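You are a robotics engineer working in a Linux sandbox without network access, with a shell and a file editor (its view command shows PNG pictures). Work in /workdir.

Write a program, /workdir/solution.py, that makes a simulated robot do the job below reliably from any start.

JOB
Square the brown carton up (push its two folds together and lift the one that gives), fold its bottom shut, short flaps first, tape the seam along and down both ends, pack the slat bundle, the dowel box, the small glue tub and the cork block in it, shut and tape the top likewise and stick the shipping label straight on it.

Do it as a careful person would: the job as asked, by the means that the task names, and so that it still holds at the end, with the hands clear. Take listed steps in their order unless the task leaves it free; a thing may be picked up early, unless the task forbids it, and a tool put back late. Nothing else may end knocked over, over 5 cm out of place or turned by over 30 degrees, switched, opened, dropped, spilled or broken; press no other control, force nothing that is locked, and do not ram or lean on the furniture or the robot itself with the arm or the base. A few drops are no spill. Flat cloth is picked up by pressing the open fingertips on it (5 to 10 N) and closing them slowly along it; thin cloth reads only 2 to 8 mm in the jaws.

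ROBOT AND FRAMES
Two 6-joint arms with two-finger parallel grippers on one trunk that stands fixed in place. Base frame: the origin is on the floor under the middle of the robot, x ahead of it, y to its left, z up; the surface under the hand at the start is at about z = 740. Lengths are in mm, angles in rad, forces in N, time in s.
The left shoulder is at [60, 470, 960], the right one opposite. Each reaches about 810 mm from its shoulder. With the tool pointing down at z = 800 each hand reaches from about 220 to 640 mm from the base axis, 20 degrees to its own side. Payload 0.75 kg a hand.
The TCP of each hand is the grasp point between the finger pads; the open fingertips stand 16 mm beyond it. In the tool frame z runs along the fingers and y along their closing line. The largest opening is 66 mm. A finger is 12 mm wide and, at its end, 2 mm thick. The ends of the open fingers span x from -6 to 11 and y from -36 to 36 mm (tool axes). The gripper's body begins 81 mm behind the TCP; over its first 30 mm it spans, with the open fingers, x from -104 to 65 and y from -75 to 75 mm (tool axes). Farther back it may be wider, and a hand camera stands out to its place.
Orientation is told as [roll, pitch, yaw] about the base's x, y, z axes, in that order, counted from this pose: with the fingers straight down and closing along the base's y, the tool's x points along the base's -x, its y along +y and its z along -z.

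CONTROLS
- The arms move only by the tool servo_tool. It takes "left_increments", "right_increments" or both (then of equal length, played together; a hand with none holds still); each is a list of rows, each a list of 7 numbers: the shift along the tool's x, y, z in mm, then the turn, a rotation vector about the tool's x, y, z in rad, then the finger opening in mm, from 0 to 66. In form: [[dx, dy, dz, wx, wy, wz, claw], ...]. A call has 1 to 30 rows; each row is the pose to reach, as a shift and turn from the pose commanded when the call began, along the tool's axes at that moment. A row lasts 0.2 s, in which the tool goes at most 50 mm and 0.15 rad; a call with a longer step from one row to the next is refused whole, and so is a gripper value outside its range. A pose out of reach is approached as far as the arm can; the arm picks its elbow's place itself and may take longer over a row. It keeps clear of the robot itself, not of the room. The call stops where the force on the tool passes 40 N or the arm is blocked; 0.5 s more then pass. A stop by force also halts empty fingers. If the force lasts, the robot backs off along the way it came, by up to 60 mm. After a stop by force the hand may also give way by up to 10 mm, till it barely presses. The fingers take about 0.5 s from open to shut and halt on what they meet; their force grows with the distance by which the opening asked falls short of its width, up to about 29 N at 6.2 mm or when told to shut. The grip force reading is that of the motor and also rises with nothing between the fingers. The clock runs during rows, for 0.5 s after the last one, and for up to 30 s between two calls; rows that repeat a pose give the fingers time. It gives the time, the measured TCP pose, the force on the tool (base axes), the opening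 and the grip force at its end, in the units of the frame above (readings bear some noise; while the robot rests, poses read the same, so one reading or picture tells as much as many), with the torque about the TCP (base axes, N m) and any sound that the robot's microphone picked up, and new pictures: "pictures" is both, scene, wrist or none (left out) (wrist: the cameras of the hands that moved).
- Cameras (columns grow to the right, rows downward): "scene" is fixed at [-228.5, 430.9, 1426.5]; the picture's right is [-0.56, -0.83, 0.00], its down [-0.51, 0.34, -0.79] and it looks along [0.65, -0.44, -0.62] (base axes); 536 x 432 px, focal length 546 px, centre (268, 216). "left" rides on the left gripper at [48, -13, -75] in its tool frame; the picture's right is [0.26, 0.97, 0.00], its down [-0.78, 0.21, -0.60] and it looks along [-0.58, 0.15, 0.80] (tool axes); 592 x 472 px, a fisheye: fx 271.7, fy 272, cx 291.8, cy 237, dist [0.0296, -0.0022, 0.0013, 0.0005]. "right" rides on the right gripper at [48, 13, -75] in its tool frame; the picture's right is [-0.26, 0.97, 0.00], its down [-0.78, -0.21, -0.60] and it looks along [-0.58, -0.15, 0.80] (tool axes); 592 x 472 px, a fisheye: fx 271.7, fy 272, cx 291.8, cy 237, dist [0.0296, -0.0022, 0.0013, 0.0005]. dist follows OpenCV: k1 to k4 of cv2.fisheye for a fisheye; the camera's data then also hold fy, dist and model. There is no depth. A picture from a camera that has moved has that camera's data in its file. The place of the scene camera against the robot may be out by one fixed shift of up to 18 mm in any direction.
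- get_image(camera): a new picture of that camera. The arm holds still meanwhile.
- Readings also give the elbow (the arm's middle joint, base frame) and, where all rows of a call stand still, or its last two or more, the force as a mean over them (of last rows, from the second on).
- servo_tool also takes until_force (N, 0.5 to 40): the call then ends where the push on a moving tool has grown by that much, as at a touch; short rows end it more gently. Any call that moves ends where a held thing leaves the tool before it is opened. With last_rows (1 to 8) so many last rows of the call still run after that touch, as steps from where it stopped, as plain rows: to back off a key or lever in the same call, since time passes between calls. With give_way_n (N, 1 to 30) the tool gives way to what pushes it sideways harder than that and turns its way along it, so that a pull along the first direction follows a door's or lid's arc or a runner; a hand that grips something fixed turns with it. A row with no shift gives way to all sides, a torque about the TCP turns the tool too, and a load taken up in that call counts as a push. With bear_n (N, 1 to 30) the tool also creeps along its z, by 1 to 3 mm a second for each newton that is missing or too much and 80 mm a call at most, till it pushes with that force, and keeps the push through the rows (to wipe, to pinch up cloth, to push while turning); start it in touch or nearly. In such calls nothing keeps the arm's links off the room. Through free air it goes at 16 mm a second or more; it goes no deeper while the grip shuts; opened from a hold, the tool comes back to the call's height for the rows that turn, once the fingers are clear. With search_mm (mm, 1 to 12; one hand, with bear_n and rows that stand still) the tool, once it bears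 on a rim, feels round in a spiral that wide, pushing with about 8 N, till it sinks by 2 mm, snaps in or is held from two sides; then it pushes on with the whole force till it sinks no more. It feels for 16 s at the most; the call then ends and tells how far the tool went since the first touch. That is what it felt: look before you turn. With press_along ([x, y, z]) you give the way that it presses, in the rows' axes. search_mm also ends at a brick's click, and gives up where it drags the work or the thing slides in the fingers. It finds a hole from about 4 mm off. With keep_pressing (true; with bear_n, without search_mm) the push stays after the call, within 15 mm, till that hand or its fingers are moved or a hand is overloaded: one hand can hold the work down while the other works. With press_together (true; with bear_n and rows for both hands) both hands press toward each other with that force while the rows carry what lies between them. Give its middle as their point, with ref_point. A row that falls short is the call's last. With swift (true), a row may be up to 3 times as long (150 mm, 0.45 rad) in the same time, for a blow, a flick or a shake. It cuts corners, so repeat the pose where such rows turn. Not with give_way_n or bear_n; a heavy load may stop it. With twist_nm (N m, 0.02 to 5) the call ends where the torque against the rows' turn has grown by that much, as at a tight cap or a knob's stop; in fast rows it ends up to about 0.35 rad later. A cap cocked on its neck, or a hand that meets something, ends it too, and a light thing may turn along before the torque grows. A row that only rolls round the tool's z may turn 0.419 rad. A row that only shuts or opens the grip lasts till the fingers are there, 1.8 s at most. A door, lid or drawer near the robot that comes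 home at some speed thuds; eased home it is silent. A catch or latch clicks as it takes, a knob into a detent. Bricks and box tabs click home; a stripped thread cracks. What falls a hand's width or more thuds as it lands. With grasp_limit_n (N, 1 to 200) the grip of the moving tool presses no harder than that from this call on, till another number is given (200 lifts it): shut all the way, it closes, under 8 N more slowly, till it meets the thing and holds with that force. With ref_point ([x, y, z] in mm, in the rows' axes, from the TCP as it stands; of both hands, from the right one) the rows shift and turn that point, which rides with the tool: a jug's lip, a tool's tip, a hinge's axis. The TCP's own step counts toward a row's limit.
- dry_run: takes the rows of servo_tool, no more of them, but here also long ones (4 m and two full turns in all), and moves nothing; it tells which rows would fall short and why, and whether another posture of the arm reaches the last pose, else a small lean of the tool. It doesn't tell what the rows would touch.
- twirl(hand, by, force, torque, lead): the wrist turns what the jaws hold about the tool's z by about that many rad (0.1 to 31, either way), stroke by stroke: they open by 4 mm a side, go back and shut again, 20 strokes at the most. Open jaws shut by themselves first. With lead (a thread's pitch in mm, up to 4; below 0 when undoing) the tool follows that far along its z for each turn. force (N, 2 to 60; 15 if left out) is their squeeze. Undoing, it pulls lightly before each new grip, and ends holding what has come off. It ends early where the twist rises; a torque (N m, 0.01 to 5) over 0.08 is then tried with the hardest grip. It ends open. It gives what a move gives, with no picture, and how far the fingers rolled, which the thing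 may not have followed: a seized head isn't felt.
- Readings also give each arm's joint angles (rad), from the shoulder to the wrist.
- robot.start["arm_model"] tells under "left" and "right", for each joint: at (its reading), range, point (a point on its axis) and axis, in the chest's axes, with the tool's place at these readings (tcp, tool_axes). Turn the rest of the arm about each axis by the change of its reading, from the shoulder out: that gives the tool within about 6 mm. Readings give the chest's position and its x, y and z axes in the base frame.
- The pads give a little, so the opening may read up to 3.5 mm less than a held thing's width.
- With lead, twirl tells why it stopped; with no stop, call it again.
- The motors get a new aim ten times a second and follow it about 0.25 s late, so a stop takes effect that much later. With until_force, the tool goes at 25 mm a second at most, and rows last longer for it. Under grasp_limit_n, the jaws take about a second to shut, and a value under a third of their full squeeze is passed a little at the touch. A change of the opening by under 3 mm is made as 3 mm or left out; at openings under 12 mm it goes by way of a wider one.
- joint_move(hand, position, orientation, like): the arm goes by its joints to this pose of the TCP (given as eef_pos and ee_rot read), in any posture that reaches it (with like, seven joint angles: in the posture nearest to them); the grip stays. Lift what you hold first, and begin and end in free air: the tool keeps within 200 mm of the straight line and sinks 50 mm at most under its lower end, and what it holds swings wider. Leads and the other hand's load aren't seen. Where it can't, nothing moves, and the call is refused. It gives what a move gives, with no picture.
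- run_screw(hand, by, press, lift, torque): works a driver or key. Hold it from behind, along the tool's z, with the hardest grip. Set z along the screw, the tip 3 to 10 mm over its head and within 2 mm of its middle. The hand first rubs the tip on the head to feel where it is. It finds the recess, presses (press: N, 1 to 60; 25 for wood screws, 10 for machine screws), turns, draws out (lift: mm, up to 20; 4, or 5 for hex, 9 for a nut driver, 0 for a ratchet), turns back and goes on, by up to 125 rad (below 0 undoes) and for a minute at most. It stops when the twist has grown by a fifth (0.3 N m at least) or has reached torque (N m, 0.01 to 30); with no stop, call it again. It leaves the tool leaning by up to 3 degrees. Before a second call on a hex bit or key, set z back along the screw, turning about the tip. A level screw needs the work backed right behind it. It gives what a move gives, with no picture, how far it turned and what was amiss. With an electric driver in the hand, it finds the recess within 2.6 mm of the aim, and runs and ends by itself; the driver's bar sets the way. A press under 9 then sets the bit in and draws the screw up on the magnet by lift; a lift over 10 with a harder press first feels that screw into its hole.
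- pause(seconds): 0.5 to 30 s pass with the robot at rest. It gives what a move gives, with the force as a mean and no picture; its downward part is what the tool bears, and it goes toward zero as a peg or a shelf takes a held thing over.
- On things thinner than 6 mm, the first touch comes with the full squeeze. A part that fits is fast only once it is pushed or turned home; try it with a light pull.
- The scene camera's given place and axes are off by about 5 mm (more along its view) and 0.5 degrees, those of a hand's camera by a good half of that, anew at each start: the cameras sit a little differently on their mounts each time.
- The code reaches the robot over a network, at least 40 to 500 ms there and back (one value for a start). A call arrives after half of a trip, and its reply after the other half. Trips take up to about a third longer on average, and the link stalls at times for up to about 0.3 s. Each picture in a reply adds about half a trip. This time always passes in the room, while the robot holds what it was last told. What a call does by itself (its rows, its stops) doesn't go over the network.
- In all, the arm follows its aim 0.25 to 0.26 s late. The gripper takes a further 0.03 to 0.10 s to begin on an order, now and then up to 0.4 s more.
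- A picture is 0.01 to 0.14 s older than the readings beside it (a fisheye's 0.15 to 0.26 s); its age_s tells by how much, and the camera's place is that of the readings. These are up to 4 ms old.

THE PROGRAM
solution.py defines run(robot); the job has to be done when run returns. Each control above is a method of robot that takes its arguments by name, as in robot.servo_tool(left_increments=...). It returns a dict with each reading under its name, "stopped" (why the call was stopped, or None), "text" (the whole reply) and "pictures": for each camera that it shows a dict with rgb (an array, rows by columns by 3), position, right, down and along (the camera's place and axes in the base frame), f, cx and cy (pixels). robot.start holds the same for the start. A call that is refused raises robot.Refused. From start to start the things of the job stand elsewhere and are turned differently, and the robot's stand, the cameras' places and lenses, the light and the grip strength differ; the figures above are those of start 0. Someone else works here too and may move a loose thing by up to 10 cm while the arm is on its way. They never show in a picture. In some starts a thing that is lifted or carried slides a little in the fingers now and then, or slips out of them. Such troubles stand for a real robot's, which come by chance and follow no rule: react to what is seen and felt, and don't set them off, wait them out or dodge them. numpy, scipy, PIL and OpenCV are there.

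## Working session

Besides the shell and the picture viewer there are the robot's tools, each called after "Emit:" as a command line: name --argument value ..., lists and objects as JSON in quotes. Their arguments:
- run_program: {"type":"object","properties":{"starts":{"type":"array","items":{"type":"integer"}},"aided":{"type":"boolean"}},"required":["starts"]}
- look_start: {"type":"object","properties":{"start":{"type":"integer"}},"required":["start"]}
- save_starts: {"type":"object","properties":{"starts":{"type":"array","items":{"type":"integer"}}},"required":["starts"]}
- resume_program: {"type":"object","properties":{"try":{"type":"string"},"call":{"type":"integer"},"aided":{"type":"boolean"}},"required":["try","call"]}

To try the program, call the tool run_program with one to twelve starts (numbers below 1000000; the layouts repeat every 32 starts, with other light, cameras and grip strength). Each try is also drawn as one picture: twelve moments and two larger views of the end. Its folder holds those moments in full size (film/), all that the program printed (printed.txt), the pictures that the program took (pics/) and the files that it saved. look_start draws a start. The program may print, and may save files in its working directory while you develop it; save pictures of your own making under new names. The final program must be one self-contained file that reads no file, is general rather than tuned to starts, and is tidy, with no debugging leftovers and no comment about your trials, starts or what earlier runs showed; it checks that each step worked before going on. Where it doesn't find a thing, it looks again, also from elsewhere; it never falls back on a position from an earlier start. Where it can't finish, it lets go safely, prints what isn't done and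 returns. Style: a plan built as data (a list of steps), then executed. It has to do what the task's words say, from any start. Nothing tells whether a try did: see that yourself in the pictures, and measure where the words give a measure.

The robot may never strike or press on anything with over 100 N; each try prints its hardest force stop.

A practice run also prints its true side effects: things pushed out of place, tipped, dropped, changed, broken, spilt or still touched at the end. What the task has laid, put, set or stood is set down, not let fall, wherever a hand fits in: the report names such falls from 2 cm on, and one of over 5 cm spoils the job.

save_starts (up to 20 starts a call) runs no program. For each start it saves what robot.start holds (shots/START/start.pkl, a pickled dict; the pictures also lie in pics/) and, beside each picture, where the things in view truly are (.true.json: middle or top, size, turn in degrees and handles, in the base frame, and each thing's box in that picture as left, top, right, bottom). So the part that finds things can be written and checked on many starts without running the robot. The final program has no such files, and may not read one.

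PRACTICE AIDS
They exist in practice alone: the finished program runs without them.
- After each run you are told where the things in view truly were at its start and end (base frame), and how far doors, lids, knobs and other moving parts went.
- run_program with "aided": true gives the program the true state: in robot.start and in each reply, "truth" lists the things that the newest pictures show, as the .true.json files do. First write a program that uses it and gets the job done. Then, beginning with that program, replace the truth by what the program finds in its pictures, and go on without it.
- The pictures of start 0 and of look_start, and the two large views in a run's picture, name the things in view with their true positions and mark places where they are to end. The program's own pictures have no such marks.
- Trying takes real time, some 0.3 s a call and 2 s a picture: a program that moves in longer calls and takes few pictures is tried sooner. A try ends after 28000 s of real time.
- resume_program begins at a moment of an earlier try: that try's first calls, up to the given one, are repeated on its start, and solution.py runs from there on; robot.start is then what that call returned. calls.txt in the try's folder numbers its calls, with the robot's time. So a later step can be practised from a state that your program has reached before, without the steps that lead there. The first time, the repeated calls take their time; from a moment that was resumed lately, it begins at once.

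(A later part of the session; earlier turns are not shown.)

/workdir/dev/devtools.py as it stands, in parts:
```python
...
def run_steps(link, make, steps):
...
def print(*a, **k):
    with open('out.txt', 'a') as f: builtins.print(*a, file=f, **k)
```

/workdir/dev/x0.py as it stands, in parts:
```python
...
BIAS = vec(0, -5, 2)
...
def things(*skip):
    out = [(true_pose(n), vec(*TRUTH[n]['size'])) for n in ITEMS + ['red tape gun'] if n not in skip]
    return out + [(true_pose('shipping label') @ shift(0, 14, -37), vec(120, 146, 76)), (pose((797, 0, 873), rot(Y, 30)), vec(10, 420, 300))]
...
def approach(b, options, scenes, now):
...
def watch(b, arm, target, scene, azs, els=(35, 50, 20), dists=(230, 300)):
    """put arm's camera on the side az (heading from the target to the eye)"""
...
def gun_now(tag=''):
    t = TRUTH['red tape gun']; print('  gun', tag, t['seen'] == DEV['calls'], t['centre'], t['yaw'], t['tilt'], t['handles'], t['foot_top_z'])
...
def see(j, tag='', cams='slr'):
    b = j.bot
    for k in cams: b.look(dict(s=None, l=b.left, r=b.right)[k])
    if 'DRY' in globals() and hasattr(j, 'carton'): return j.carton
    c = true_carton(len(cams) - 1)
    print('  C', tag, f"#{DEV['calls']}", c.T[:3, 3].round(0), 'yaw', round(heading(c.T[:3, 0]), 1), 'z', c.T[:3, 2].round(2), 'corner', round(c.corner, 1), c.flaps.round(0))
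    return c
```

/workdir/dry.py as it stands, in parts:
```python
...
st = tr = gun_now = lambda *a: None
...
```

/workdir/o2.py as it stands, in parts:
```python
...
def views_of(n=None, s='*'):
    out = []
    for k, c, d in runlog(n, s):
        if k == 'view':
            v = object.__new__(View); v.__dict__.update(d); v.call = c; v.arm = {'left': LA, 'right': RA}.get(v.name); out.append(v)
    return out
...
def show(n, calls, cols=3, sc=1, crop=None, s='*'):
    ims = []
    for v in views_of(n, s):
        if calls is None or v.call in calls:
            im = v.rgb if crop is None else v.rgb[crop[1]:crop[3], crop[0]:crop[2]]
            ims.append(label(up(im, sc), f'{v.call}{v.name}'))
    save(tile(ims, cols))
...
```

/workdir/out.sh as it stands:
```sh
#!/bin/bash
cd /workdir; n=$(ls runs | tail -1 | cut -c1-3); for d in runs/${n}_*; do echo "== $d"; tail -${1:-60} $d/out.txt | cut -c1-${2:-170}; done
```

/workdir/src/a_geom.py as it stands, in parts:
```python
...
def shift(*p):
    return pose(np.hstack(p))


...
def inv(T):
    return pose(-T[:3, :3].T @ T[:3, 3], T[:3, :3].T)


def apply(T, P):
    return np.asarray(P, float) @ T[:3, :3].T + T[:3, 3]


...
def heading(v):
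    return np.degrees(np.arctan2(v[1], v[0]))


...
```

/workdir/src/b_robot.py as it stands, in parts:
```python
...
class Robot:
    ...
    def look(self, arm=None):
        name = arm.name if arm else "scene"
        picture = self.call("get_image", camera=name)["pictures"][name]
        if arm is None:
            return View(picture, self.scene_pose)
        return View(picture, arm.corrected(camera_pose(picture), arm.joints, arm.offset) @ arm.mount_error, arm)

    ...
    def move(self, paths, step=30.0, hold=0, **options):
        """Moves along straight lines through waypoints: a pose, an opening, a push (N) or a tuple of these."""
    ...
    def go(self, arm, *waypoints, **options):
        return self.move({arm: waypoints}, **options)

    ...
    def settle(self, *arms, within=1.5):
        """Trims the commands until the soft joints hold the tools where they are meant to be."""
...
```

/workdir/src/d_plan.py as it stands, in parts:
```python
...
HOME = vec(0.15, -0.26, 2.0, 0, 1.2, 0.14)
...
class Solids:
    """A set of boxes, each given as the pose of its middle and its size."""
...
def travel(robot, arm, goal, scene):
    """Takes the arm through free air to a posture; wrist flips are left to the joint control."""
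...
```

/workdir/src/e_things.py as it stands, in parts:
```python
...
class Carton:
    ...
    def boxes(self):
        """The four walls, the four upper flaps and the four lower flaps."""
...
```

```bash
cd /workdir && cat dev/devtools.py dev/x0.py dev/x3.py; cat mk.sh o.sh dry.py o2.py
```

```text
import pickle, os, glob, time, traceback
np.set_printoptions(precision=2, suppress=True, linewidth=200)
LOG = []; TRUTH = {}; DEV = dict(calls=0, quiet=True, time=0)
_call = Robot.call
def _devcall(self, control, **a):
    r = _call(self, control, **a)
    DEV['calls'] += 1
    DEV['time'] = r.get('time', DEV['time'])
    for t in r.get('truth') or []: TRUTH[t['name']] = dict(t, seen=DEV['calls'])
    extra = [l for l in r['text'].split('\n') if not l.startswith(('left_', 'right_', 'time', 'chest', 'taken', 'stops so far', 'left joints', 'right joints'))]
    extra += [l for l in r['text'].split('\n') if l.startswith(('left_', 'right_')) and l.split(':')[0].split('_', 1)[1] not in ('eef_pos', 'ee_rot', 'contact_force', 'mean force', 'ft_torque', 'width', 'gripper_force', 'joint angles', 'elbow')]
    if extra or r['stopped']: print('  !', DEV['calls'], r['stopped'], extra)
    return r
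Robot.call = _devcall
_play = Robot.play
def _devplay(self, tracks, **o):
    before = {a.name: a.q for a in tracks}
    r = _play(self, tracks, **o)
    LOG.append(('play', DEV['calls'], {a.name: dict(q0=before[a.name], rows=np.array([x[0] for x in tracks[a]]), trim=a.trim.copy(), q=a.joints + a.offset, now=a.now, aim=a.aim, force=a.force, torque=a.torque, width=a.width, stopped=r) for a in tracks}))
    return r
Robot.play = _devplay
_look = Robot.look
def _devlook(self, arm=None):
    v = _look(self, arm)
    LOG.append(('view', DEV['calls'], dict({k: x for k, x in vars(v).items() if k != 'arm'}, name=arm.name if arm else 'scene', truth=dict(TRUTH), step=DEV.get('step'), hands={a.name: (a.now, a.joints + a.offset, a.width) for a in self.arms})))
    return v
Robot.look = _devlook
def st(tag, *arms):
    for a in arms:
        print(f"{tag} #{DEV['calls']} {a.name[0]}", a.now[:3, 3].round(0), 'err', (a.now - a.aim)[:3, 3].round(1), np.degrees(rotvec(a.now @ inv(a.aim))).round(1), 'F', a.force.round(0), 'w', a.width, a.squeeze)
def tr(tag='', *more):
    o = []
    for n, t in TRUTH.items():
        if t['seen'] < DEV['calls']: continue
        if 'now' in t: o.append(''.join(w[0] for w in n.split()[2:]) + f"={t['now']:.0f}")
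        elif n == 'brown carton' or any(m in n for m in more): o.insert(0, f"{n.split()[-1]} {t['centre']} yaw {t['yaw']} tilt {t['tilt']}")
    print('  T', tag, f"#{DEV['calls']}", ' '.join(o))
def dump_state(job):
    link = job.bot.link; job.bot.link = None
    try: s = pickle.dumps(_flat(job))
    finally: job.bot.link = link
    return s
def _flat(o, memo=None):
    memo = {} if memo is None else memo
    if type(o).__name__ in globals() and hasattr(o, '__dict__') and type(o) is globals()[type(o).__name__]:
        if id(o) in memo: return ('@ref', id(o))
        memo[id(o)] = 1; return ('@obj', id(o), type(o).__name__, {k: _flat(v, memo) for k, v in vars(o).items()})
    if isinstance(o, dict): return ('@dict', [(_flat(k, memo), _flat(v, memo)) for k, v in o.items()])
    if isinstance(o, (list, tuple)): return ('@seq', type(o), [_flat(v, memo) for v in o])
    return o
def _unflat(o, memo):
    if not isinstance(o, tuple): return o
    if o[0] == '@ref': return memo[o[1]]
    if o[0] == '@dict': return {_unflat(k, memo): _unflat(v, memo) for k, v in o[1]}
    if o[0] == '@seq': return o[1](_unflat(v, memo) for v in o[2])
    x = memo[o[1]] = object.__new__(globals()[o[2]])
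    for k, v in o[3].items(): x.__dict__[k] = _unflat(v, memo)
    return x
def checkpoint(job, name):
    pickle.dump((dump_state(job), DEV['calls'], dict(TRUTH), name), open(f"ck_{DEV['time']:.1f}_{job.bot.right.reading[0, 3]:.0f}.pkl", 'wb'))
    print(f"CK {name} call {DEV['calls']} t={DEV['time']:.0f}")
def restore(link):
    """job and the name of the last finished step, if this is a resumed try"""
    for t in link.start.get('truth') or []: TRUTH[t['name']] = dict(t, seen=0)
    if link.start['time'] < 0.3: return None, None
    fs = [(abs(float(f.split('_')[-2]) - link.start['time']) + abs(float(f.split('_')[-1][:-4]) - link.start['right_eef_pos'][0]) // 2, -os.path.getmtime(f), f) for f in glob.glob('/workdir/runs/*/ck_*.pkl') if f.split('/')[-2].split('start')[1].split('_')[0] == os.getcwd().split('start')[1].split('_')[0]]
    f = min(fs); s, DEV['calls'], t, name = pickle.load(open(f[2], 'rb')); print('restored', f[2][14:], name, round(f[0], 2))
    for k, v in t.items(): TRUTH.setdefault(k, v)
    job = _unflat(pickle.loads(s), {}); job.bot.link = link
    for a in job.bot.arms:
        a.read(link.start)
        for k in ('push', 'pushing'): a.__dict__.setdefault(k, np.zeros(3))
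        a.__dict__.setdefault('cargo', np.zeros((0, 4))); a.__dict__.setdefault('synced', False)
    return job, name
def run_steps(link, make, steps):
    job, done = restore(link)
    if job is None: job = make(link)
    names = steps.split()
    try:
        for s in names[names.index(done) + 1 if done else 0:]:
            DEV['step'] = s; globals()[s](job); checkpoint(job, s)
    except Failure as e: print('FAILURE', DEV['step'], e)
    except Exception: print(traceback.format_exc()[-900:])
    finally: pickle.dump(LOG, open('log.pkl', 'wb'))
import builtins
def print(*a, **k):
    with open('out.txt', 'a') as f: builtins.print(*a, file=f, **k)
class Job:
    def __init__(s, link): s.bot = Robot(link)
SURVEY = [[0.77, -0.03, 1.59, -0.14, 0.86, 0.88], [1.37, -0.2, 2.03, -1.02, 1.28, -1.73], [-0.17, 0.7, 0.85, 0.93, 1.87, -1.22], [-0.09, 0.35, 1.66, 1.17, 1.0, -1.04],
          [-0.44, -0.2, 2.4, 1.33, 1.08, -1.23], [-0.15, 0.55, 1.68, 1.53, 1.42, 1.19], [0.7, 0.15, 1.98, 1.29, -0.57, 2.6], [0.45, 0.1, 2.22, -1.01, -0.53, 2.23]]
def cal(j):
    b = j.bot; views = []
    for a in b.arms: b.jump(a, HOME)
    views.append(b.look())
    for q in SURVEY:
        b.swing({a: [vec(*q)] for a in b.arms}, hold=3); st('v', *b.arms)
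        views += [b.look(a) for a in b.arms]
    b.swing({a: [HOME] for a in b.arms}, hold=2); st('home', *b.arms)
    t = time.process_time(); calibrate(b, views); print('cpu', time.process_time() - t)

BIAS = vec(0, -5, 2)
def true_pose(name):
    t = TRUTH[name]; return pose(t['centre'] + BIAS, rot(Z, t['yaw']))
ITEMS = ['slat bundle', 'dowel box', 'small glue tub', 'cork block']
def things(*skip):
    out = [(true_pose(n), vec(*TRUTH[n]['size'])) for n in ITEMS + ['red tape gun'] if n not in skip]
    return out + [(true_pose('shipping label') @ shift(0, 14, -37), vec(120, 146, 76)), (pose((797, 0, 873), rot(Y, 30)), vec(10, 420, 300))]
def lying():
    a = TRUTH[max((n for n in TRUTH if n.endswith(('left wall', 'right wall'))), key=lambda n: TRUTH[n]['seen'])]['now']
    return Carton(true_pose('brown carton') @ pose((75 * cosd(a), 0, 1.5 + 75 * sind(a)), axes(-Y, y=Z)), a)
def approach(b, options, scenes, now):
    m, picks = choose(options, scenes); print('  pick', round(m, 1), picks and {a.name: (p[0], p[1][0]) for a, p in picks.items()})
    if m < 0:
        if not picks:
            for a, (w, paths) in options.items():
                if choose({a: (w, paths)}, scenes)[1]: continue
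                for p in sorted(paths, key=lambda p: sum(not a.postures(T) for T in p))[:2]: print('   ', a.name, [[q[3:].round(1).tolist() for q in a.postures(T)] for T in p])
        for a, p in (picks or {}).items():
            for q, s in zip(p[1], scenes): why(a, q, options[a][0], s)
        raise Failure('no way')
    for a, (i, qs) in picks.items():
        if a.opening != options[a][0]: b.go(a, float(options[a][0]))
        travel(b, a, qs[0], now)
    return [p[0] for p in picks.values()]
def leaning(tilts, azs, rolls):
    return [rot(Z, az) @ rot(Y, t) @ rot(Z, r) @ DOWN for t in tilts for az in azs for r in rolls]
def watch(b, arm, target, scene, azs, els=(35, 50, 20), dists=(230, 300)):
    """put arm's camera on the side az (heading from the target to the eye)"""
    paths = []
    for d in dists:
      for az in azs:
        for el in els:
          u = vec(cosd(el) * cosd(az), cosd(el) * sind(az), sind(el))
          for r in (0, 180, 90, -90):
            R = axes(-u, x=Z) @ rot(Z, r) @ rot(Y, 15)
            paths.append([pose(target + d * u, R) @ shift(-arm.mount[:3, 3])])
    approach(b, {arm: (66, paths)}, [scene], scene)
def gun_now(tag=''):
    t = TRUTH['red tape gun']; print('  gun', tag, t['seen'] == DEV['calls'], t['centre'], t['yaw'], t['tilt'], t['handles'], t['foot_top_z'])
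def why(arm, q, opening, scene):
    B = arm_balls(arm, q, opening); d = [scene.distance(x[None]) for x in B]; k = len(FINGER_BALLS) + int(np.argmin(d[len(FINGER_BALLS):]))
    print('   why', arm.name, 'ease', round(ease(arm, q)), 'ball', B[k].round(), apply(inv(arm.fk(q)), B[k, :3]).round(), round(d[k]))

def true_carton(since=3):
    fresh = {n[13:]: t for n, t in TRUTH.items() if n.startswith('brown carton') and 'centre' in t and t['seen'] >= max(x['seen'] for x in TRUTH.values()) - since}
    sides = ['back', 'right', 'front', 'left']
    a = [180 - t['now'] if n == 'back wall' else t['now'] for n, t in fresh.items() if n.endswith('wall')]
    names = [s + ' wall' if s != 'front' else '' for s in sides] + [f'{s} {e} flap' for e in ('bottom', 'top') for s in sides]
    c = Carton(np.eye(4), np.mean(a) if a else 90, [TRUTH.get('brown carton ' + n, {}).get('now', 0) for n in names[4:]])
    P = np.array([(T[:3, 3], fresh[n]['centre'] + BIAS) for n, (T, _) in zip(names, c.boxes()) if n in fresh]); m = P.mean(0)
    U, _, V = np.linalg.svd((P[:, 1] - m[1]).T @ (P[:, 0] - m[0])); R = U @ np.diag([1, 1, np.linalg.det(U @ V)]) @ V
    return c.changed(T=pose(m[1] - R @ m[0], R))
def see(j, tag='', cams='slr'):
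    b = j.bot
    for k in cams: b.look(dict(s=None, l=b.left, r=b.right)[k])
    if 'DRY' in globals() and hasattr(j, 'carton'): return j.carton
    c = true_carton(len(cams) - 1)
    print('  C', tag, f"#{DEV['calls']}", c.T[:3, 3].round(0), 'yaw', round(heading(c.T[:3, 0]), 1), 'z', c.T[:3, 2].round(2), 'corner', round(c.corner, 1), c.flaps.round(0))
    return c
ROLLER = vec(141.5, -51, 0)
GUN_BALLS = np.array([(35, 8, 0, 58), (138, -48, 0, 26), (120, -25, 0, 28), (85, -25, 0, 36)], float)
def gun_pose(p, t, theta):
    """roller centre at p, travel t, handle leaning forward by theta"""
    return pose(p, axes(np.cross(Z, t), x=-cosd(theta) * Z - sind(theta) * t)) @ shift(-ROLLER)
def gpick(j):
    for _ in range(3):
        try: return gpick1(j)
        except Failure as e:
            if 'left the tool' not in str(e): raise
            b = j.bot; R = b.right; b.go(R, 45., hold=3); b.go(R, shift(0, 0, 70) @ R.aim); b.look(R)
def gpick1(j):
    b = j.bot; L, R = b.arms
    b.look(); G = j.gun_home = true_pose('red tape gun'); gun_now()
    sc = Solids(things('red tape gun') + getattr(j, 'carton', None).boxes() if hasattr(j, 'carton') else things('red tape gun') + lying().boxes())
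    if not R.synced: b.jump(R, R.q)
    P = G @ pose(vec(-46, -17, 2), axes(vec(1, 0, -1), y=Y))
    U = lambda h: shift(0, 0, h) @ P
    approach(b, {R: (40, [[U(60), P]])}, [sc, sc], Solids(things() + j.carton.boxes()))
    b.go(R, U(35), hold=2); b.settle(R); b.go(R, P, step=12, hold=2); b.settle(R)
    b.go(R, 0., hold=4); st('grip', R)
    j.grip = inv(P) @ G
    R.load = (0.35, apply(j.grip, (5, 0, 0))); R.cargo = np.c_[apply(j.grip, GUN_BALLS[:, :3]), GUN_BALLS[:, 3]]
    b.go(R, U(30), step=8); b.go(R, U(150), hold=2); st('up', R)

def H(j, x, z, th):
    c = j.carton
    return gun_pose(apply(c.T, (x, 0, z)), -c.T[:3, 0], th) @ inv(j.grip)
def tapes(): return [(n, t) for n, t in TRUTH.items() if 'tape' in n and 'gun' not in n]
def tape1(j):
    b = j.bot; L, R = b.arms; c = j.carton; u = c.T[:3, 0]
    sc = Solids(things('red tape gun') + c.boxes())
    path = [H(j, 150, -8, 22), H(j, 125, -8, 22), H(j, 125, 59, 22), H(j, 0, 59, 20), H(j, -125, 59, 45), H(j, -125, -8, 45)]
    approach(b, {R: (0, [path])}, [sc] * len(path), sc); b.settle(R)
    def show(tag): print(tag, ((R.now - R.aim)[:3, 3] @ c.T[:3, :3]).round(0), apply(inv(c.T) @ R.now @ j.grip, ROLLER).round(), (R.force @ c.T[:3, :3]).round(), tapes(), end=''); see(j, '', 'slr')
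    b.go(R, H(j, 126, -8, 22), -8 * u, step=6, hold=3); show('press')
    b.go(R, H(j, 126, 35, 22), step=5, hold=2); show('up')
    b.go(R, *[(H(j, 112 + 13 * cosd(a), 45 + 13 * sind(a), 22), -4 * (u * cosd(a) + Z * sind(a))) for a in (0, 30, 60, 90)], (H(j, 100, 59, 22), -8 * Z), H(j, 70, 59, 22), step=5, hold=2); show('top')
    b.go(R, H(j, 55, 59, 12), step=5, hold=2); show('top2')

def tape2(j):
    b = j.bot; L, R = b.arms; c = j.carton; u = c.T[:3, 0]
    sc = Solids(things('red tape gun') + c.boxes())
    def show(tag):
        print(tag, ((R.now - R.aim)[:3, 3] @ c.T[:3, :3]).round(0), apply(inv(c.T) @ R.now @ j.grip, ROLLER).round(), (R.force @ c.T[:3, :3]).round(), tapes(), end=''); see(j, '', 'sl')
        t = TRUTH['red tape gun']; print('    gun', apply(inv(R.now @ j.grip), [t['centre'] + BIAS, t['handles'][0] + BIAS]).round())
    b.go(R, -12 * Z, H(j, 35, 59, 12), step=5, hold=2)
    b.go(L, 0 * Z, L.aim @ shift(0, 0, -60), step=10); show('left off')
    Rs = [c.T[:3, :3] @ rot(Z, az) @ rot(Y, t) @ rot(Z, r) @ DOWN for t in (30, 20) for az in (100, 120, 140) for r in (180, 135, 225)]
    paths = [[tip_at(apply(c.T, (-15, 60, z)), Q) for z in (75, 50)] for Q in Rs]
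    gun = [(c.T @ shift(-100, -20, 200), vec(400, 100, 300))]
    i, = approach(b, {L: (0, paths)}, [Solids(c.boxes() + gun)] * 2, sc)
    b.go(L, paths[i][1], -14 * Z, step=6, hold=2)
    b.go(R, H(j, -30, 59, 25), (H(j, -100, 59, 45), -6 * Z), step=8, hold=2); show('end')
    b.go(R, (H(j, -112, 60, 45), 0 * Z), H(j, -145, 59, 45), step=5, hold=2); show('over')
    b.go(R, H(j, -145, 35, 45), H(j, -135, 18, 45), step=5, hold=2); show('arc')
    b.go(R, H(j, -126, 12, 45), 5 * u, step=5, hold=2); show('wall')
    b.go(R, H(j, -126, -8, 45), step=5, hold=2); show('down')
def cut(j):
    b = j.bot; L, R = b.arms; c = j.carton; u = c.T[:3, 0]
    for th in (38, 32, 26, 20):
        b.go(R, H(j, -126 - max(0, 35 - th) * .43, -8, th), step=5, hold=2); st(th, R); see(j, '', 'sl')
    b.go(R, (H(j, -150, -8, 20), 0 * Z), step=5, hold=2); st('away', R); see(j, '', 'sl')
def run(link): run_steps(link, Job, 'cal square more stand short long gpick tape1 tape2 cut')
#!/bin/bash
cd /workdir; cat src/*.py dev/devtools.py $(for f in "$@"; do echo dev/$f.py; done) > solution.py; python3 -m py_compile solution.py
#!/bin/bash
/workdir/out.sh ${1:-40} 400 | sed 's/array//g; s/[][()]//g; s/\.,//g; s/\. / /g; s/-0 /0 /g; s/np.float64//g; s/  */ /g' | cut -c1-${2:-170}
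"""dry.py RUN STEP : runs solution.py kinematically from the checkpoint after STEP in run RUN"""
import sys, glob, os, builtins
exec(compile(open('/workdir/solution.py').read(), 'solution.py', 'exec'))
print = builtins.print; os.chdir('/tmp'); DRY = True
def restore(link):
    for f in glob.glob(f'/workdir/runs/{sys.argv[1].zfill(3)}*/ck_*.pkl'):
        s, DEV['calls'], t, name = pickle.load(open(f, 'rb'))
        if name == sys.argv[2]: break
    else: raise SystemExit('no such checkpoint')
    TRUTH.update(t); job = _unflat(pickle.loads(s), {})
    for a in job.bot.arms:
        for k in ('push', 'pushing'): a.__dict__.setdefault(k, np.zeros(3))
        a.__dict__.setdefault('cargo', np.zeros((0, 4))); a.__dict__.setdefault('synced', False)
    return job, name
ROWS = [0]
def _set(a, q):
    a.q, a.aim, a.joints = q, a.fk(q), q - a.offset; a.reading = a.fk(a.joints)
def play(self, tracks, **o):
    ROWS[0] += max(map(len, tracks.values())) + 3
    for a, rows in tracks.items():
        for q, w, a.push in rows:
            d = gap(a.aim, a.fk(q))
            if d[0] > 48 or d[1] > 8.3 or abs(q - a.q).max() > .5: print('LONG ROW', a.name, d, q - a.q)
            _set(a, q); a.opening = a.width = w
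    L, R = self.arms; m = ball_distance(*[np.r_[arm_balls(a, a.q, a.opening), cargo_balls(a, a.q)] for a in self.arms])
    if m < 8: print('HANDS CLOSE', round(m))
def jump(self, a, q): _set(a, q); a.synced = True; ROWS[0] += 8
Robot.play, Robot.jump, Robot.look, Robot.call = play, jump, lambda *a: None, lambda *a, **k: dict(text='', stopped=None)
st = tr = gun_now = lambda *a: None
checkpoint = lambda j, n: print('ok', n, ROWS[0] / 5)
run(None)
import glob, pickle, os, json, sys
for f in sorted(glob.glob('/workdir/src/*.py')): exec(compile(open(f).read(), f, 'exec'))
np.set_printoptions(precision=2, suppress=True, linewidth=200)
def shot(s):
    d = pickle.load(open(f'/workdir/shots/{s}/start.pkl', 'rb')); th = {}
    for c in ['scene', 'left', 'right']:
        for t in json.load(open(f'/workdir/shots/{s}/pics/000_{c}.true.json'))['things']: th.setdefault(t['name'], dict(t))
    return d, th
def rundir(n=None, s='*'):
    if n is None: n = max(int(d.split('_')[0]) for d in os.listdir('/workdir/runs'))
    return sorted(glob.glob(f"/workdir/runs/{int(n):03d}_start{s}") or glob.glob(f"/workdir/runs/{int(n):03d}_*"))[0]
def runlog(n=None, s='*'): return pickle.load(open(rundir(n, s) + '/log.pkl', 'rb'))
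def save(im, n='a'): cv2.imwrite(f'/workdir/v/{n}.png', im[..., ::-1] if im.ndim == 3 else im)
def tile(ims, cols):
    H=max(i.shape[0] for i in ims); W=max(i.shape[1] for i in ims); cols=min(cols,len(ims)); rows=(len(ims)+cols-1)//cols
    M=np.zeros((rows*H,cols*W,3),np.uint8)
    for k,i in enumerate(ims): M[k//cols*H:k//cols*H+i.shape[0],k%cols*W:k%cols*W+i.shape[1]]=i if i.ndim==3 else i[...,None]
    return M
_d = shot(15)[0]; LA, RA = Arm('left', _d), Arm('right', _d)
def views_of(n=None, s='*'):
    out = []
    for k, c, d in runlog(n, s):
        if k == 'view':
            v = object.__new__(View); v.__dict__.update(d); v.call = c; v.arm = {'left': LA, 'right': RA}.get(v.name); out.append(v)
    return out
def label(im, t):
    im = np.ascontiguousarray(im).copy(); cv2.putText(im, str(t), (3, 14), 0, .5, (255, 255, 0), 1); return im
def panels(T, wall=2, flaps={}):
    """dict name -> (pose, size) ; pose origin at panel centre"""
    out = {}; t = 3.5
    P = T @ shift(-110, 0, t / 2)
    for name, w, a in (('f', 220, wall), ('r', 150, 180 - wall), ('b', 220, wall), ('l', 150, 0)):
        M = P @ shift(w / 2, 0, -t / 2); h = 45.5 if w == 220 else 42
        out[name + 'w'] = (M, vec(w, 2 * h, t))
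        for e, s in (('b', -1), ('t', 1)):
            out[name + e + 'f'] = (M @ shift(0, s * h, 0) @ turn(X, s * flaps.get(name + e + 'f', 0)) @ shift(0, s * 37.5, 0), vec(w - 6, 75, t))
        P = P @ shift(w, 0, 0) @ turn(Y, -a)
    return out
def draw_box(im, v, T, size, col=(0, 255, 0), sc=1):
    c = np.array([[x, y, z] for x in (-.5, .5) for y in (-.5, .5) for z in (-.5, .5)]) * size
    for i in range(8):
        for k in (1, 2, 4):
            if not i & k:
                p = (v.project(apply(T, np.linspace(c[i], c[i | k], 12))) + .5) * sc - .5
                cv2.polylines(im, [np.clip(p * 16, -1e6, 1e6).astype(np.int32)], False, col, 1, cv2.LINE_AA, 4)
def up(im, sc): return cv2.resize(im, None, fx=sc, fy=sc, interpolation=cv2.INTER_CUBIC if sc > 1 else cv2.INTER_AREA)
def show(n, calls, cols=3, sc=1, crop=None, s='*'):
    ims = []
    for v in views_of(n, s):
        if calls is None or v.call in calls:
            im = v.rgb if crop is None else v.rgb[crop[1]:crop[3], crop[0]:crop[2]]
            ims.append(label(up(im, sc), f'{v.call}{v.name}'))
    save(tile(ims, cols))
def rectify(v, T, x0, x1, y0, y1, sc=3, grid=20):
    xs, ys = np.arange(x0, x1, 1 / sc), np.arange(y1, y0, -1 / sc)
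    G = np.stack([*np.meshgrid(xs, ys), np.zeros((len(ys), len(xs)))], -1)
    uv = v.project(apply(T, G)).astype(np.float32); im = cv2.remap(v.rgb, uv[..., 0], uv[..., 1], cv2.INTER_CUBIC)
    if grid:
        for x in range(int(np.ceil(x0 / grid)) * grid, int(x1), grid):
            cv2.putText(im, str(x), (int((x - x0) * sc) - 8, 10), 0, .35, (255, 255, 0), 1)
            for y in range(int(np.ceil(y0 / grid)) * grid, int(y1), grid):
                cv2.circle(im, (int((x - x0) * sc), int((y1 - y) * sc)), 1, (0, 255, 0), -1)
                cv2.putText(im, str(y), (0, int((y1 - y) * sc) + 4), 0, .35, (255, 255, 0), 1)
    return im
```

```bash
cd /workdir && cat dev/x1_square.py dev/x1_stand.py dev/x2.py dev/x4_long.py dev/x1_squeeze.py; ls runs | tail -5; ls runs/053*/ runs/053*/pics runs/053*/film
```

```text
RR = lambda t: axes(vec(0, sind(t), -cosd(t)), x=-X)
def wall(): return TRUTH['brown carton left wall']['now'], TRUTH['brown carton back wall']['now']
def square(j):
    b = j.bot; L, R = b.arms
    RL = RR(-35)
    pad = lambda y, z, t=15: tip_at(vec(433, y, z), RR(t)) @ shift(0, 33, 0)
    b.move({L: [(tip_at(vec(433, 215, 850), RL), 0), tip_at(vec(433, 200, 755), RL)], R: [(pad(-205, 880), 66), pad(-200, 760)]}, hold=2)
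    b.move({L: [tip_at(vec(433, 192, 741), RL)], R: [pad(-200, 740)]}, step=4, hold=3)
    print('table', apply(L.now, Z * TIP), apply(R.now, (0, -33, TIP)))
    for z in (748, 750, 752, 754):
        b.go(R, pad(-198, z), step=6, hold=1); b.go(R, pad(-176, z), step=6, hold=1)
        print(z, 'contact', apply(R.now, (0, -33, TIP)))
        L.push, R.push = -22 * Y, 22 * Y
        b.move({R: [R.aim], L: [L.aim]}, hold=8)
        if b.go(R, pad(-176, z + 20), step=4, hold=3): break
        st(z, L, R); b.look(R); tr(wall())
        if wall()[1] < 176: return
        L.push, R.push = 0 * Y, 0 * Y
        b.move({R: [pad(-176, z)], L: [L.aim]}, step=4, hold=4)
    raise Failure('no')
def more(j):
    b = j.bot; L, R = b.arms
    dy = lambda a: -np.interp(a, (10, 98), (0, 130))
    P = lambda a, r=150: tip_at(vec(436, -32 + dy(a) - r * cosd(a), 746 + r * sind(a)), RR(15 + min(a, 100) / 4)) @ shift(0, 33, 0)
    tip = apply(L.aim, Z * TIP); Q = lambda a: tip_at(tip + (0, dy(a), 2), RR(-np.interp(a, (45, 85), (35, 48))))
    L.push, R.push = -6 * Y, 6 * Y
    A = (20, 30, 45); b.move({R: list(map(P, A)), L: list(map(Q, A))}, step=6)
    L.push, R.push = -6 * Y, 3 * Y - 8 * Z
    A = (60, 70, 82, 90, 98); b.move({R: list(map(P, A)), L: list(map(Q, A))}, step=8, hold=2); st(98, L, R); b.look(R); tr(wall())
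    R.push = -10 * Z; L.push = 0 * Y; b.move({L: [L.aim], R: [R.aim]}, hold=3)
    b.go(L, shift(0, 15, 3) @ L.aim, shift(0, 130, 40) @ L.aim, shift(0, 250, 150) @ L.aim, step=15); b.look(L); tr(wall())
    R.push = -5 * Z
    b.go(R, *map(P, (105, 110, 120, 130, 140)), step=8, hold=2); st(140, R); b.look(L); tr(wall())
    b.go(R, *map(P, (130, 120, 110, 100)), step=8, hold=2); st(100, R); b.look(L); tr(wall())
    R.push = 0 * Z; b.go(R, P(95, 152), P(88, 170), P(80, 230), step=6, hold=2); b.look(L); tr(wall()); b.look()
def run(link): run_steps(link, Job, 'cal square more')
def stand(j):
    b = j.bot; L, R = b.arms
    for a in b.arms: a.push = 0 * Z
    c = see(j); goal = planar(410, -55, -45, 742 + 120.5)
    high = pose((*c.T[:2, 3], 890), c.T[:3, :3])
    over = shift(0, 0, 60) @ goal
    Ts = [c.T, c.T, high, shift(0, 0, 40) @ blend(high, over, .33), shift(0, 0, 40) @ blend(high, over, .67), over, goal, goal]
    print(Ts[4][2, 2])
    cs = [c.changed(T=T) for T in Ts]; scenes = [Solids(things() + x.boxes()) for x in cs]
    backs = (62, 0, 0, 0, 0, 0, 0, 70)
    plans = [(psi, r) for psi in (0, 20, -20, 35, -35, 45, -45) for r in (1, -1)]
    paths = [[x.walls()[0][0] @ pose((psi * .6, 1.75, 100), rot(Y, psi) @ axes(-Z, y=r * Y)) @ shift(0, 0, -k) for x, k in zip(cs, backs)] for psi, r in plans]
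    for p in paths: p[0] = turn(Y, 8, apply(p[0], Z * TIP)) @ p[0]
    for a in b.arms: print(a.name, [round(rate(a, p, 30, scenes)[0]) if rate(a, p, 30, scenes)[1] else None for p in paths])
    travel(b, R, HOME, scenes[0])
    A = max(b.arms, key=lambda a: choose({a: (30, paths)}, scenes)[0])
    i, = approach(b, {A: (30, paths)}, scenes, scenes[0]); print(plans[i]); P = paths[i]
    b.go(A, P[0], hold=1); b.settle(A); b.go(A, P[1], step=15, hold=2); see(j, 'in', A.name[0]); b.go(A, 0., hold=4); st('grip', A); see(j, 'grip', 's' + A.name[0])
    b.go(A, P[2], step=15, hold=2); see(j, 'up', 's' + A.name[0])
    b.go(A, *P[3:6], step=20, hold=2); j.carton = cs[5]; k = see(j, 'over', 's' + A.name[0])
    D = pose(P[5][:3, 3], over[:3, :3] @ k.T[:3, :3].T) @ shift(-P[5][:3, 3])
    G = inv(D @ k.T) @ D @ P[5]
    b.go(A, over @ G, hold=2); see(j, 'level', 's' + A.name[0])
    b.go(A, goal @ G, step=8, hold=2); st('down', A); see(j, 'down', 's' + A.name[0])
    b.go(A, 40., hold=4); b.go(A, A.aim @ shift(0, 0, -110)); j.carton = cs[-1]; j.carton = see(j, 'free')
def run(link): run_steps(link, Job, 'cal square more stand')
def on_flap(c, i, phi, r, tilt, lean, roll, opening, back=0, spin=0, side=0):
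    """the outer finger's pad edge on the flap"""
    W = c.walls()[i][0] @ shift(side, BOARD / 2, HEIGHT / 2 - BOARD * (i % 2))
    p = rot(X, phi) @ vec(0, BOARD / 2 + back + 2 * max(0, -cosd(phi + tilt)), r)
    return W @ pose(p, rot(X, phi) @ rot(Y, spin) @ rot(X, -tilt - phi)) @ tip_at(-Y * opening / 2, rot(Z, roll) @ rot(Y, lean) @ DOWN)
def short(j):
    b = j.bot; L, R = b.arms
    c0 = j.carton; c = c0.changed(corner=90)
    tilt = lambda p: np.interp(p, (0, 45, 90, 143, 158), (22, 28, 28, 10, 0))
    rad = lambda p: np.interp(p, (75, 120, 143), (62, 42, 31))
    A = (0, 0, 45, 90, 120, 143)
    scenes = [Solids(things() + c.folded(p, 0).boxes()) for p in A]
    wall = {L: 3, R: 1}
    plans = [(l, r, s) for s in (0, 20, -20, 35, -35) for l in (0, -8, -14) for r in (0, 180)]
    F = lambda a, pl, p, k=0: on_flap(c, wall[a], p, rad(p), tilt(p), np.interp(p, (90, 130), (0, pl[0])), pl[1], 22, k, np.interp(p, (0, 60), (pl[2], 0)))
    paths = {a: [[shift(0, 0, 22) @ F(a, pl, 0, 8)] + [F(a, pl, p) for p in A[1:]] for pl in plans] for a in b.arms}
    ii = approach(b, {a: (22, paths[a]) for a in b.arms}, scenes, scenes[0])
    pl = {a: plans[i] for a, i in zip(b.arms, ii)}; print(pl.values())
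    def both(tag): print(tag, [((a.now - a.aim)[:3, 3] @ c.T[:3, :3]).round(0) for a in b.arms], [(a.force @ c.T[:3, :3]).round(0) for a in b.arms], end=''); return see(j, '', 'lr')
    def to(ps, k=0): b.move({a: [F(a, pl[a], p, k) for p in ps] for a in b.arms}, step=6, hold=2)
    b.settle(L, R); to([0], 5)
    N = lambda a, p: -c.walls()[wall[a]][0][:3, :3] @ rot(X, p)[:, 1] * min(p / 25, 1) * 300 / rad(p)
    def fold(p0, p1, f0=1, f1=1):
        n = 2 + int(abs(p1 - p0) / 6)
        b.move({a: [(F(a, pl[a], p), N(a, p) * f) for p, f in zip(np.linspace(p0, p1, n), np.linspace(f0, f1, n))] for a in b.arms}, step=6, hold=2)
    fold(0, 90); both(90); fold(90, 128); both(128); fold(128, 60, 1, 0); both('back')
    for t in (30, 120):
        fold(60, 128, 0, 1); both(128)
        for _ in range(t // 30): b.call('pause', seconds=30)
        both(t); fold(128, 60, 1, 0); both('back')
    for _ in range(6): fold(60, 128, 0, 1); fold(128, 60, 1, 0)
    both('cycled')
    for p in (148, 158):
        fold(60, p, 0, 1); both(p); fold(p, 60, 1, 0); both('back')
    b.move({a: [a.aim @ shift(0, 0, -25)] for a in b.arms}); j.carton = see(j, 'free')
def run(link): run_steps(link, Job, 'cal square more stand short')
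def long(j):
    b = j.bot; L, R = b.arms
    c = j.carton; S = 80
    wall = {L: 0, R: 2}; rad = {L: 62, R: 50}; side = {L: 62, R: -42}; op = {L: 26, R: 32}
    sx = {a: -abs(side[a]) * (c.walls()[wall[a]][0][:3, 0] @ c.T[:3, 0]) for a in b.arms}
    tilt = lambda a, p: np.interp(p, (0, 45, 90), (22, 30, 22 if a is L else 42))
    A = (0, 0, 45, 70, 90)
    scenes = [Solids(things() + c.folded(S, p).boxes()) for p in A]
    plans = [(r, s, e) for s in (0, 20, -20, 35, -35) for e in (0, 20, -20) for r in (0, 180)]
    O = lambda a, p: op[a] if a is L or p < 65 else 0.
    F = lambda a, pl, p, k=0: on_flap(c, wall[a], p, rad[a], tilt(a, p), 0, pl[0], O(a, p), k, np.interp(p, (20, 80), pl[1:]), sx[a])
    N = lambda a, p: -c.walls()[wall[a]][0][:3, :3] @ rot(X, p)[:, 1] * min(p / 25, 1) * 450 / rad[a]
    def hold(pl): return c.T @ tip_at(vec(-62, 0, 47.25 + 3), axes(vec(sind(30), 0, -cosd(30)), y=F(L, pl, 90)[:3, 1] @ c.T[:3, 1] * Y))
    paths = {a: [[shift(0, 0, 90 - rad[a]) @ F(a, pl, 0, 8)] + [F(a, pl, p) for p in A[1:]] + [hold(pl) if a is L else F(a, pl, 90)] for pl in plans] for a in b.arms}
    keep = [i for i, p in enumerate(paths[L]) if p[-1][2, 0] < 0]
    ii = approach(b, {L: (26, [paths[L][i] for i in keep]), R: (0, paths[R])}, scenes + scenes[-1:], scenes[0])
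    pl = {L: plans[keep[ii[0]]], R: plans[ii[1]]}; print(pl.values())
    def both(tag): print(tag, [((a.now - a.aim)[:3, 3] @ c.T[:3, :3]).round(0) for a in b.arms], [(a.force @ c.T[:3, :3]).round(0) for a in b.arms], end=''); return see(j, '', 'lr')
    def to(ps, k=0): b.move({a: [(F(a, pl[a], p, k), N(a, p), O(a, p)) for p in ps] for a in b.arms}, step=6, hold=2)
    b.go(R, 32.); b.settle(L, R); to([0], 5)
    last = 0
    for p in (10, 20, 35, 60, 90):
        to(np.linspace(last, p, 2 + int(abs(p - last) / 5))); last = p; k = both(p)
        if abs(k.T[2, 3] - c.T[2, 3]) > 6 or k.corner < 75: raise Failure('sank')
    b.go(L, (hold(pl[L]), -9 * Z, 28.), step=8); b.move({L: [-18 * Z], R: [0 * Z]}, hold=2); both('hold')
    b.go(R, shift(0, 0, 20) @ R.aim, R.aim @ shift(0, 0, -80)); j.carton = both('left only'); b.look()
def run(link): run_steps(link, Job, 'cal square more stand short long')
def on_wall(W, tilt, roll, back=0, spin=0):
    """fingertips on the wall's outer face, their line along the wall's z"""
    return W @ turn(Y, spin) @ tip_at(Y * (BOARD + 6 * abs(sind(tilt)) + back), rot(Z, tilt) @ axes(-Y, y=Z) @ rot(Z, roll))
def poke(W, R, back=0):
    """closed tips on the wall's outer face"""
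    n = W[:3, 1]
    return tip_at(W[:3, 3] + n * (BOARD + back + abs(n @ R[:, :2]) @ (6, 2)), R)
def stand(j):
    b = j.bot; L, R = b.arms
    for a in b.arms: a.push = 0 * Z
    c = see(j); goal = planar(420, -55, -45, 742 + 120.5)
    high = pose((*c.T[:2, 3], 950), c.T[:3, :3])
    over = shift(0, 0, 70) @ goal
    Ts = [c.T, c.T, high, high @ turn(X, 45), high @ turn(X, 90), over, goal, goal]
    if Ts[4][2, 2] < 0: Ts[3:5] = high @ turn(X, -45), high @ turn(X, -90)
    cs = [c.changed(T=T, corner=90) for T in Ts]; scenes = [Solids(things() + x.boxes()) for x in cs]
    backs = (40, 0, 0, 0, 0, 0, 0, 40); wall = {L: 3, R: 1}
    W = {a: [x.walls()[wall[a]][0] @ shift(25 * a.side, 0, 5) for x in cs] for a in b.arms}
    plans = [(r, (t0, t0, t1, t1, t1, t2, t2, t2)) for t0 in (15, -15, 30, -30, 42, -42) for t2 in (0, 20, -20, 40, -40) for t1 in (0, t0, t2) for r in (0, 180)]
    lefts = [[on_wall(w, t, p[0], k, 90) for w, t, k in zip(W[L], p[1], backs)] for p in plans]
    rplans = [(el, r, az) for el in (25, 35, 45) for r in (0, 180, 90, -90) for az in (0, -20, -35)]
    rights = [[poke(w, axes(rot(Z, az * u) @ (-unit(w[:3, 1] * (1, 1, 0)) * cosd(el) - Z * sind(el)), x=Z) @ rot(Z, r), k) for w, k, u in zip(W[R], backs, (0, 0, 0, 0, 0, 1, 1, 1))] for el, r, az in rplans]
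    il, ir = approach(b, {L: (46, lefts), R: (0, rights)}, scenes, scenes[0]); print(plans[il], rplans[ir], W[L][0][:3, 3], W[R][0][:3, 3])
    P = {L: lefts[il], R: rights[ir]}
    F = lambda a, k, f=6: -f * cs[k].walls()[wall[a]][0][:3, 1]
    b.move({a: [P[a][0]] for a in P}, hold=1); b.settle(L, R)
    b.move({a: [P[a][1]] + [F(a, 1, f) for f in np.linspace(0, 6, 25)] for a in P}, step=6, hold=2); st('sq', L, R); see(j, 'sq')
    b.move({a: [(P[a][k], F(a, k)) for k in (2,)] for a in P}, step=15, hold=1); st('up', L, R); see(j, 'up', 'sr'); b.call('pause', seconds=5); see(j, 'wait', 'sr')
    b.move({a: [(P[a][k], F(a, k)) for k in (3, 4, 5)] for a in P}, step=12, hold=2); st('over', L, R); see(j, 'over')
    b.move({a: [P[a][6]] for a in P}, step=8, hold=2); st('down', L, R); see(j, 'down')
    b.move({a: [0 * Z, P[a][7]] for a in P}, step=6, hold=2); j.carton = cs[-1]; j.carton = see(j, 'free')
def run(link): run_steps(link, Job, 'cal square more stand')
049_start15
050_start15
051_start15
052_start15
053_start15
runs/053_start15/:
calls.txt
ck_524.5_250.pkl
ck_534.3_277.pkl
film
film.png
log.pkl
out.txt
pics
printed.txt
solution.py

runs/053_start15/film:
00_494s.png
01_499s.png
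02_514s.png
03_517s.png
04_520s.png
05_523s.png
06_527s.png
07_529s.png
08_531s.png
09_532s.png
10_534s.png
11_535s.png

runs/053_start15/pics:
281_right.json
281_right.png
284_scene.json
284_scene.png
285_left.json
285_left.png
292_scene.json
292_scene.png
293_left.json
293_left.png
295_scene.json
295_scene.png
296_left.json
296_left.png
298_scene.json
298_scene.png
299_left.json
299_left.png
301_scene.json
301_scene.png
302_left.json
302_left.png
304_scene.json
304_scene.png
305_left.json
305_left.png
307_scene.json
307_scene.png
308_left.json
308_left.png
310_scene.json
310_scene.png
311_left.json
311_left.png
313_scene.json
313_scene.png
314_left.json
314_left.png
316_scene.json
316_scene.png
317_left.json
317_left.png
319_scene.json
319_scene.png
320_left.json
320_left.png
```

```bash
cd /workdir && ./o.sh 60 200; rm -f v/a.png; python3 -c "
from o2 import *
vs=views_of(53); print([(v.call,v.name) for v in vs])
show(53,[v.call for v in vs if v.name=='scene'][-6:],3,1.5,(120,60,420,360))
"
```

```text
== runs/053_start15
restored 051_start15/ck_493.6_442.pkl tape1 0.3
 ! 235 None 'heard: rip'
left off 5 -1 -1 42 -3 58 2 -6 -3 C #238 409 -52 863 yaw -44.1 z 0 0 1 corner 87.5 90 91 90 91 0 0 4 -0.
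 gun -2 -2 -6.
 -96 -21 -6.
 pick 6.2 {'left': 5, 0.73, 0.76, 0.84, 0.48, 1.31, -0.39}
 ! 243 None 'heard: rip, rip, rip'
end 0 -1 -2 -101 -2 57 11 -11 -7 C #246 410 -52 863 yaw -44.1 z 0 0 1 corner 87.5 90 91 90 91 0 0 4 -0.
 gun -2 -1 -3.
 -96 -20 -3.
over 1 2 3 -146 2 61 5 -5 -5 C #249 410 -52 863 yaw -44.1 z 0 0 1 corner 87.5 90 91 90 91 0 0 4 -0.
 gun -1 -1 -1.
 -93 -20 -0.
arc -1 1 0 -136 2 18 -14 14 -1 C #252 410 -52 863 yaw -44.1 z 0 0 1 corner 87.5 90 91 90 91 0 0 4 -0.
 gun -2 -2 -2.
 -95 -20 -2.
wall 6 4 2 -123 5 12 -16 12 -3 C #255 410 -52 863 yaw -44.1 z 0 0 1 corner 87.5 90 91 90 91 0 0 4 -0.
 gun -2 -4 -3.
 -95 -18 -2.
down 6 4 3 -123 3 -7 -5 0 -1 C #258 410 -52 863 yaw -44.1 z 0 0 1 corner 87.5 90 91 90 91 0 0 4 -0.
 gun -1 -3 -3.
 -95 -18 -2.
CK tape2 call 258 t=524
 ! 259 None 'heard: snap'
38 #259 r 264 95 1026 err 5.3 -1 2 1.1 0.3 -1.1 F -2 19 -4 w 21.9 31.6
 C #261 410 -52 863 yaw -44.1 z 0 0 1 corner 87.5 90 91 90 91 0 0 4 -0.
32 #262 r 274 84 1039 err 4.1 -0.2 6.7 1.3 -0.2 -0.6 F -2 15 -2 w 21.9 32.1
 C #264 410 -52 863 yaw -44.1 z 0 0 1 corner 87.5 90 91 90 91 0 0 4 -0.
26 #265 r 284 72 1048 err 2.4 -0.5 9.6 1.4 -0.6 -0.4 F -2 12 -1 w 21.9 32.3
 C #267 410 -52 863 yaw -44.1 z 0 0 1 corner 87.5 90 91 90 91 0 0 4 -0.
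20 #268 r 296 60 1055 err 2.1 0 12.3 1.8 -0.5 -0.4 F -1 14 1 w 21.9 31.7
 C #270 410 -52 863 yaw -44.0 z 0 0 1 corner 87.5 90 91 90 91 0 0 4 -0.
away #271 r 280 73 1045 err -1.3 0.7 2.3 0.4 -0.2 -0.2 F -2 -12 -7 w 21.9 32.4
 C #273 410 -52 863 yaw -44.0 z 0 0 1 corner 87.5 90 91 90 91 0 0 4 -0.
CK cut call 273 t=534
[(237, 'scene'), (238, 'left'), (245, 'scene'), (246, 'left'), (248, 'scene'), (249, 'left'), (251, 'scene'), (252, 'left'), (254, 'scene'), (255, 'left'), (257, 'scene'), (258, 'left'), (260, 'scene'), (261, 'left'), (263, 'scene'), (264, 'left'), (266, 'scene'), (267, 'left'), (269, 'scene'), (270, 'left'), (272, 'scene'), (273, 'left')]
```

View /workdir/runs/053_start15/film.png

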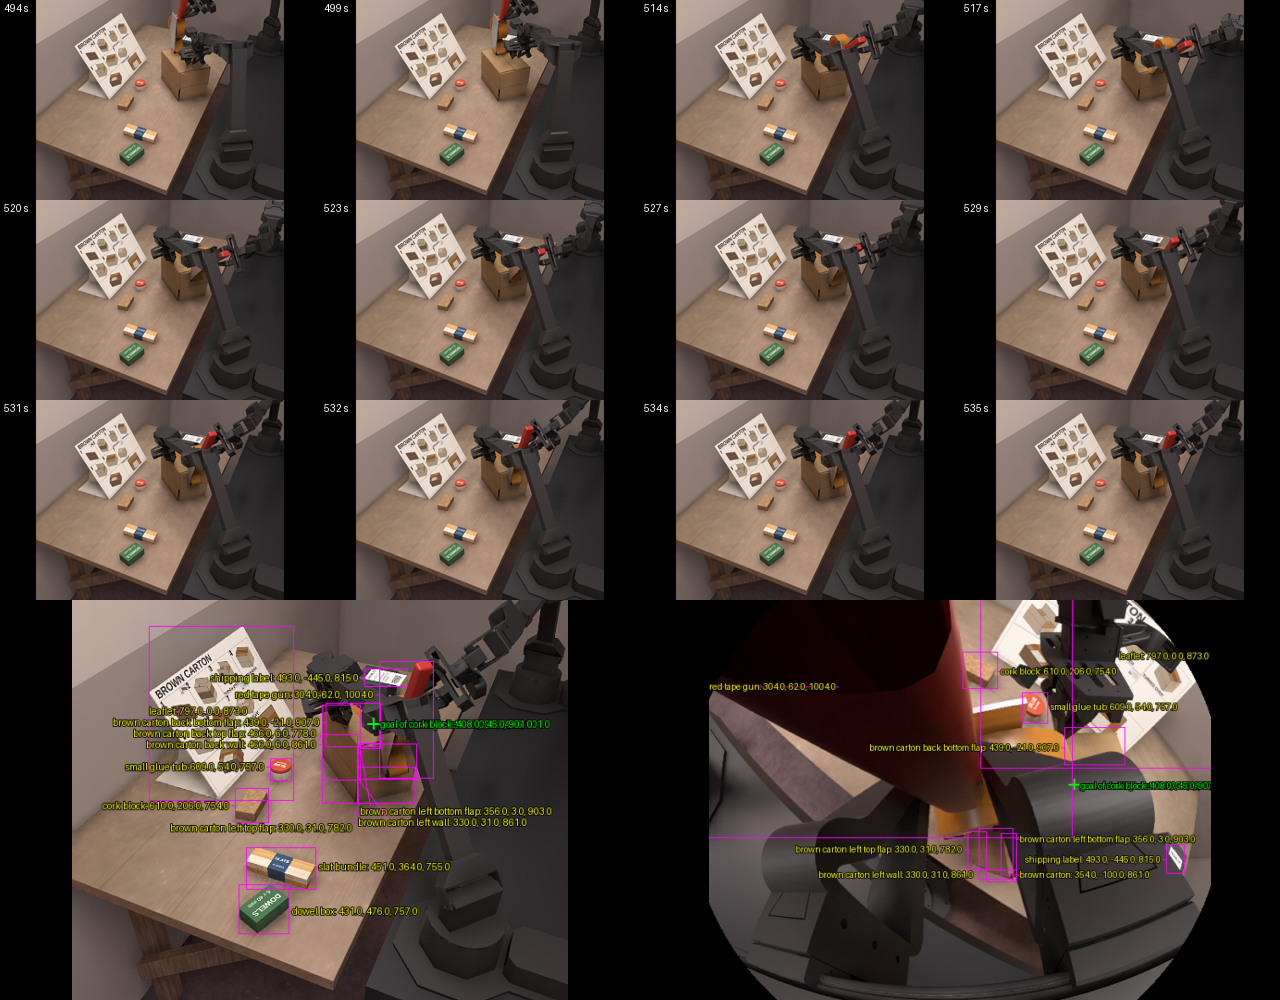

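```bash
cd /workdir && cat runs/053_start15/printed.txt | head -40; cp dev/x3.py dev/x3_tape.py; cat >> dev/x3.py <<'EOF'

def gback(j):
    b = j.bot; L, R = b.arms; c = j.carton
    sc = Solids(things('red tape gun') + c.boxes())
    b.go(L, 0 * Z, L.aim @ shift(0, 0, -70), step=10); travel(b, L, HOME, sc)
    P = j.gun_home @ inv(j.grip); U = lambda h: shift(0, 0, h) @ P
    b.go(R, shift(0, 0, 60) @ R.aim)
    approach(b, {R: (0, [[U(100), P]])}, [sc, sc], sc)
    b.go(R, U(25), hold=2); b.settle(R); b.go(R, P, step=5, hold=2); st('down', R)
    R.load, R.cargo = (0, 0 * Z), np.zeros((0, 4))
    b.go(R, P, 45., hold=3); b.go(R, U(70)); b.look(R); gun_now(); print(j.gun_home[:3, 3] - BIAS, heading(j.gun_home[:3, 0]))
    sc = Solids(things() + c.boxes()); travel(b, R, HOME, sc); j.carton = see(j)
def inspect(j):
    b = j.bot; L, R = b.arms; c = j.carton; sc = Solids(things() + c.boxes())
    h = heading(c.T[:3, 0])
    watch(b, L, apply(c.T, (-110, 0, 10)), sc, (h + 180, h + 160, h + 140), (30, 45), (170, 220))
    watch(b, R, apply(c.T, (110, 0, 10)), sc, (h, h - 20, h - 40), (30, 45), (170, 220))
    b.move({a: [a.aim] for a in b.arms}, hold=2); see(j)
def run(link): run_steps(link, Job, 'cal square more stand short long gpick tape1 tape2 cut gback inspect')
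EOF
./mk.sh x0 x3 && python3 dry.py 53 cut
```

```text
  pick 9.0 {'right': (0, array([ 0.51,  0.06,  2.45, -2.04,  0.27,  2.3 ]))}
[ 462. -291.  769.] 10.0
ok gback 27.4
  pick 19.2 {'left': (18, array([ 0.53,  0.4 ,  1.96,  1.4 ,  1.01, -0.5 ]))}
  pick 19.9 {'right': (2, array([0.21, 0.86, 1.  , 1.01, 1.66, 2.6 ]))}
ok inspect 40.2
```

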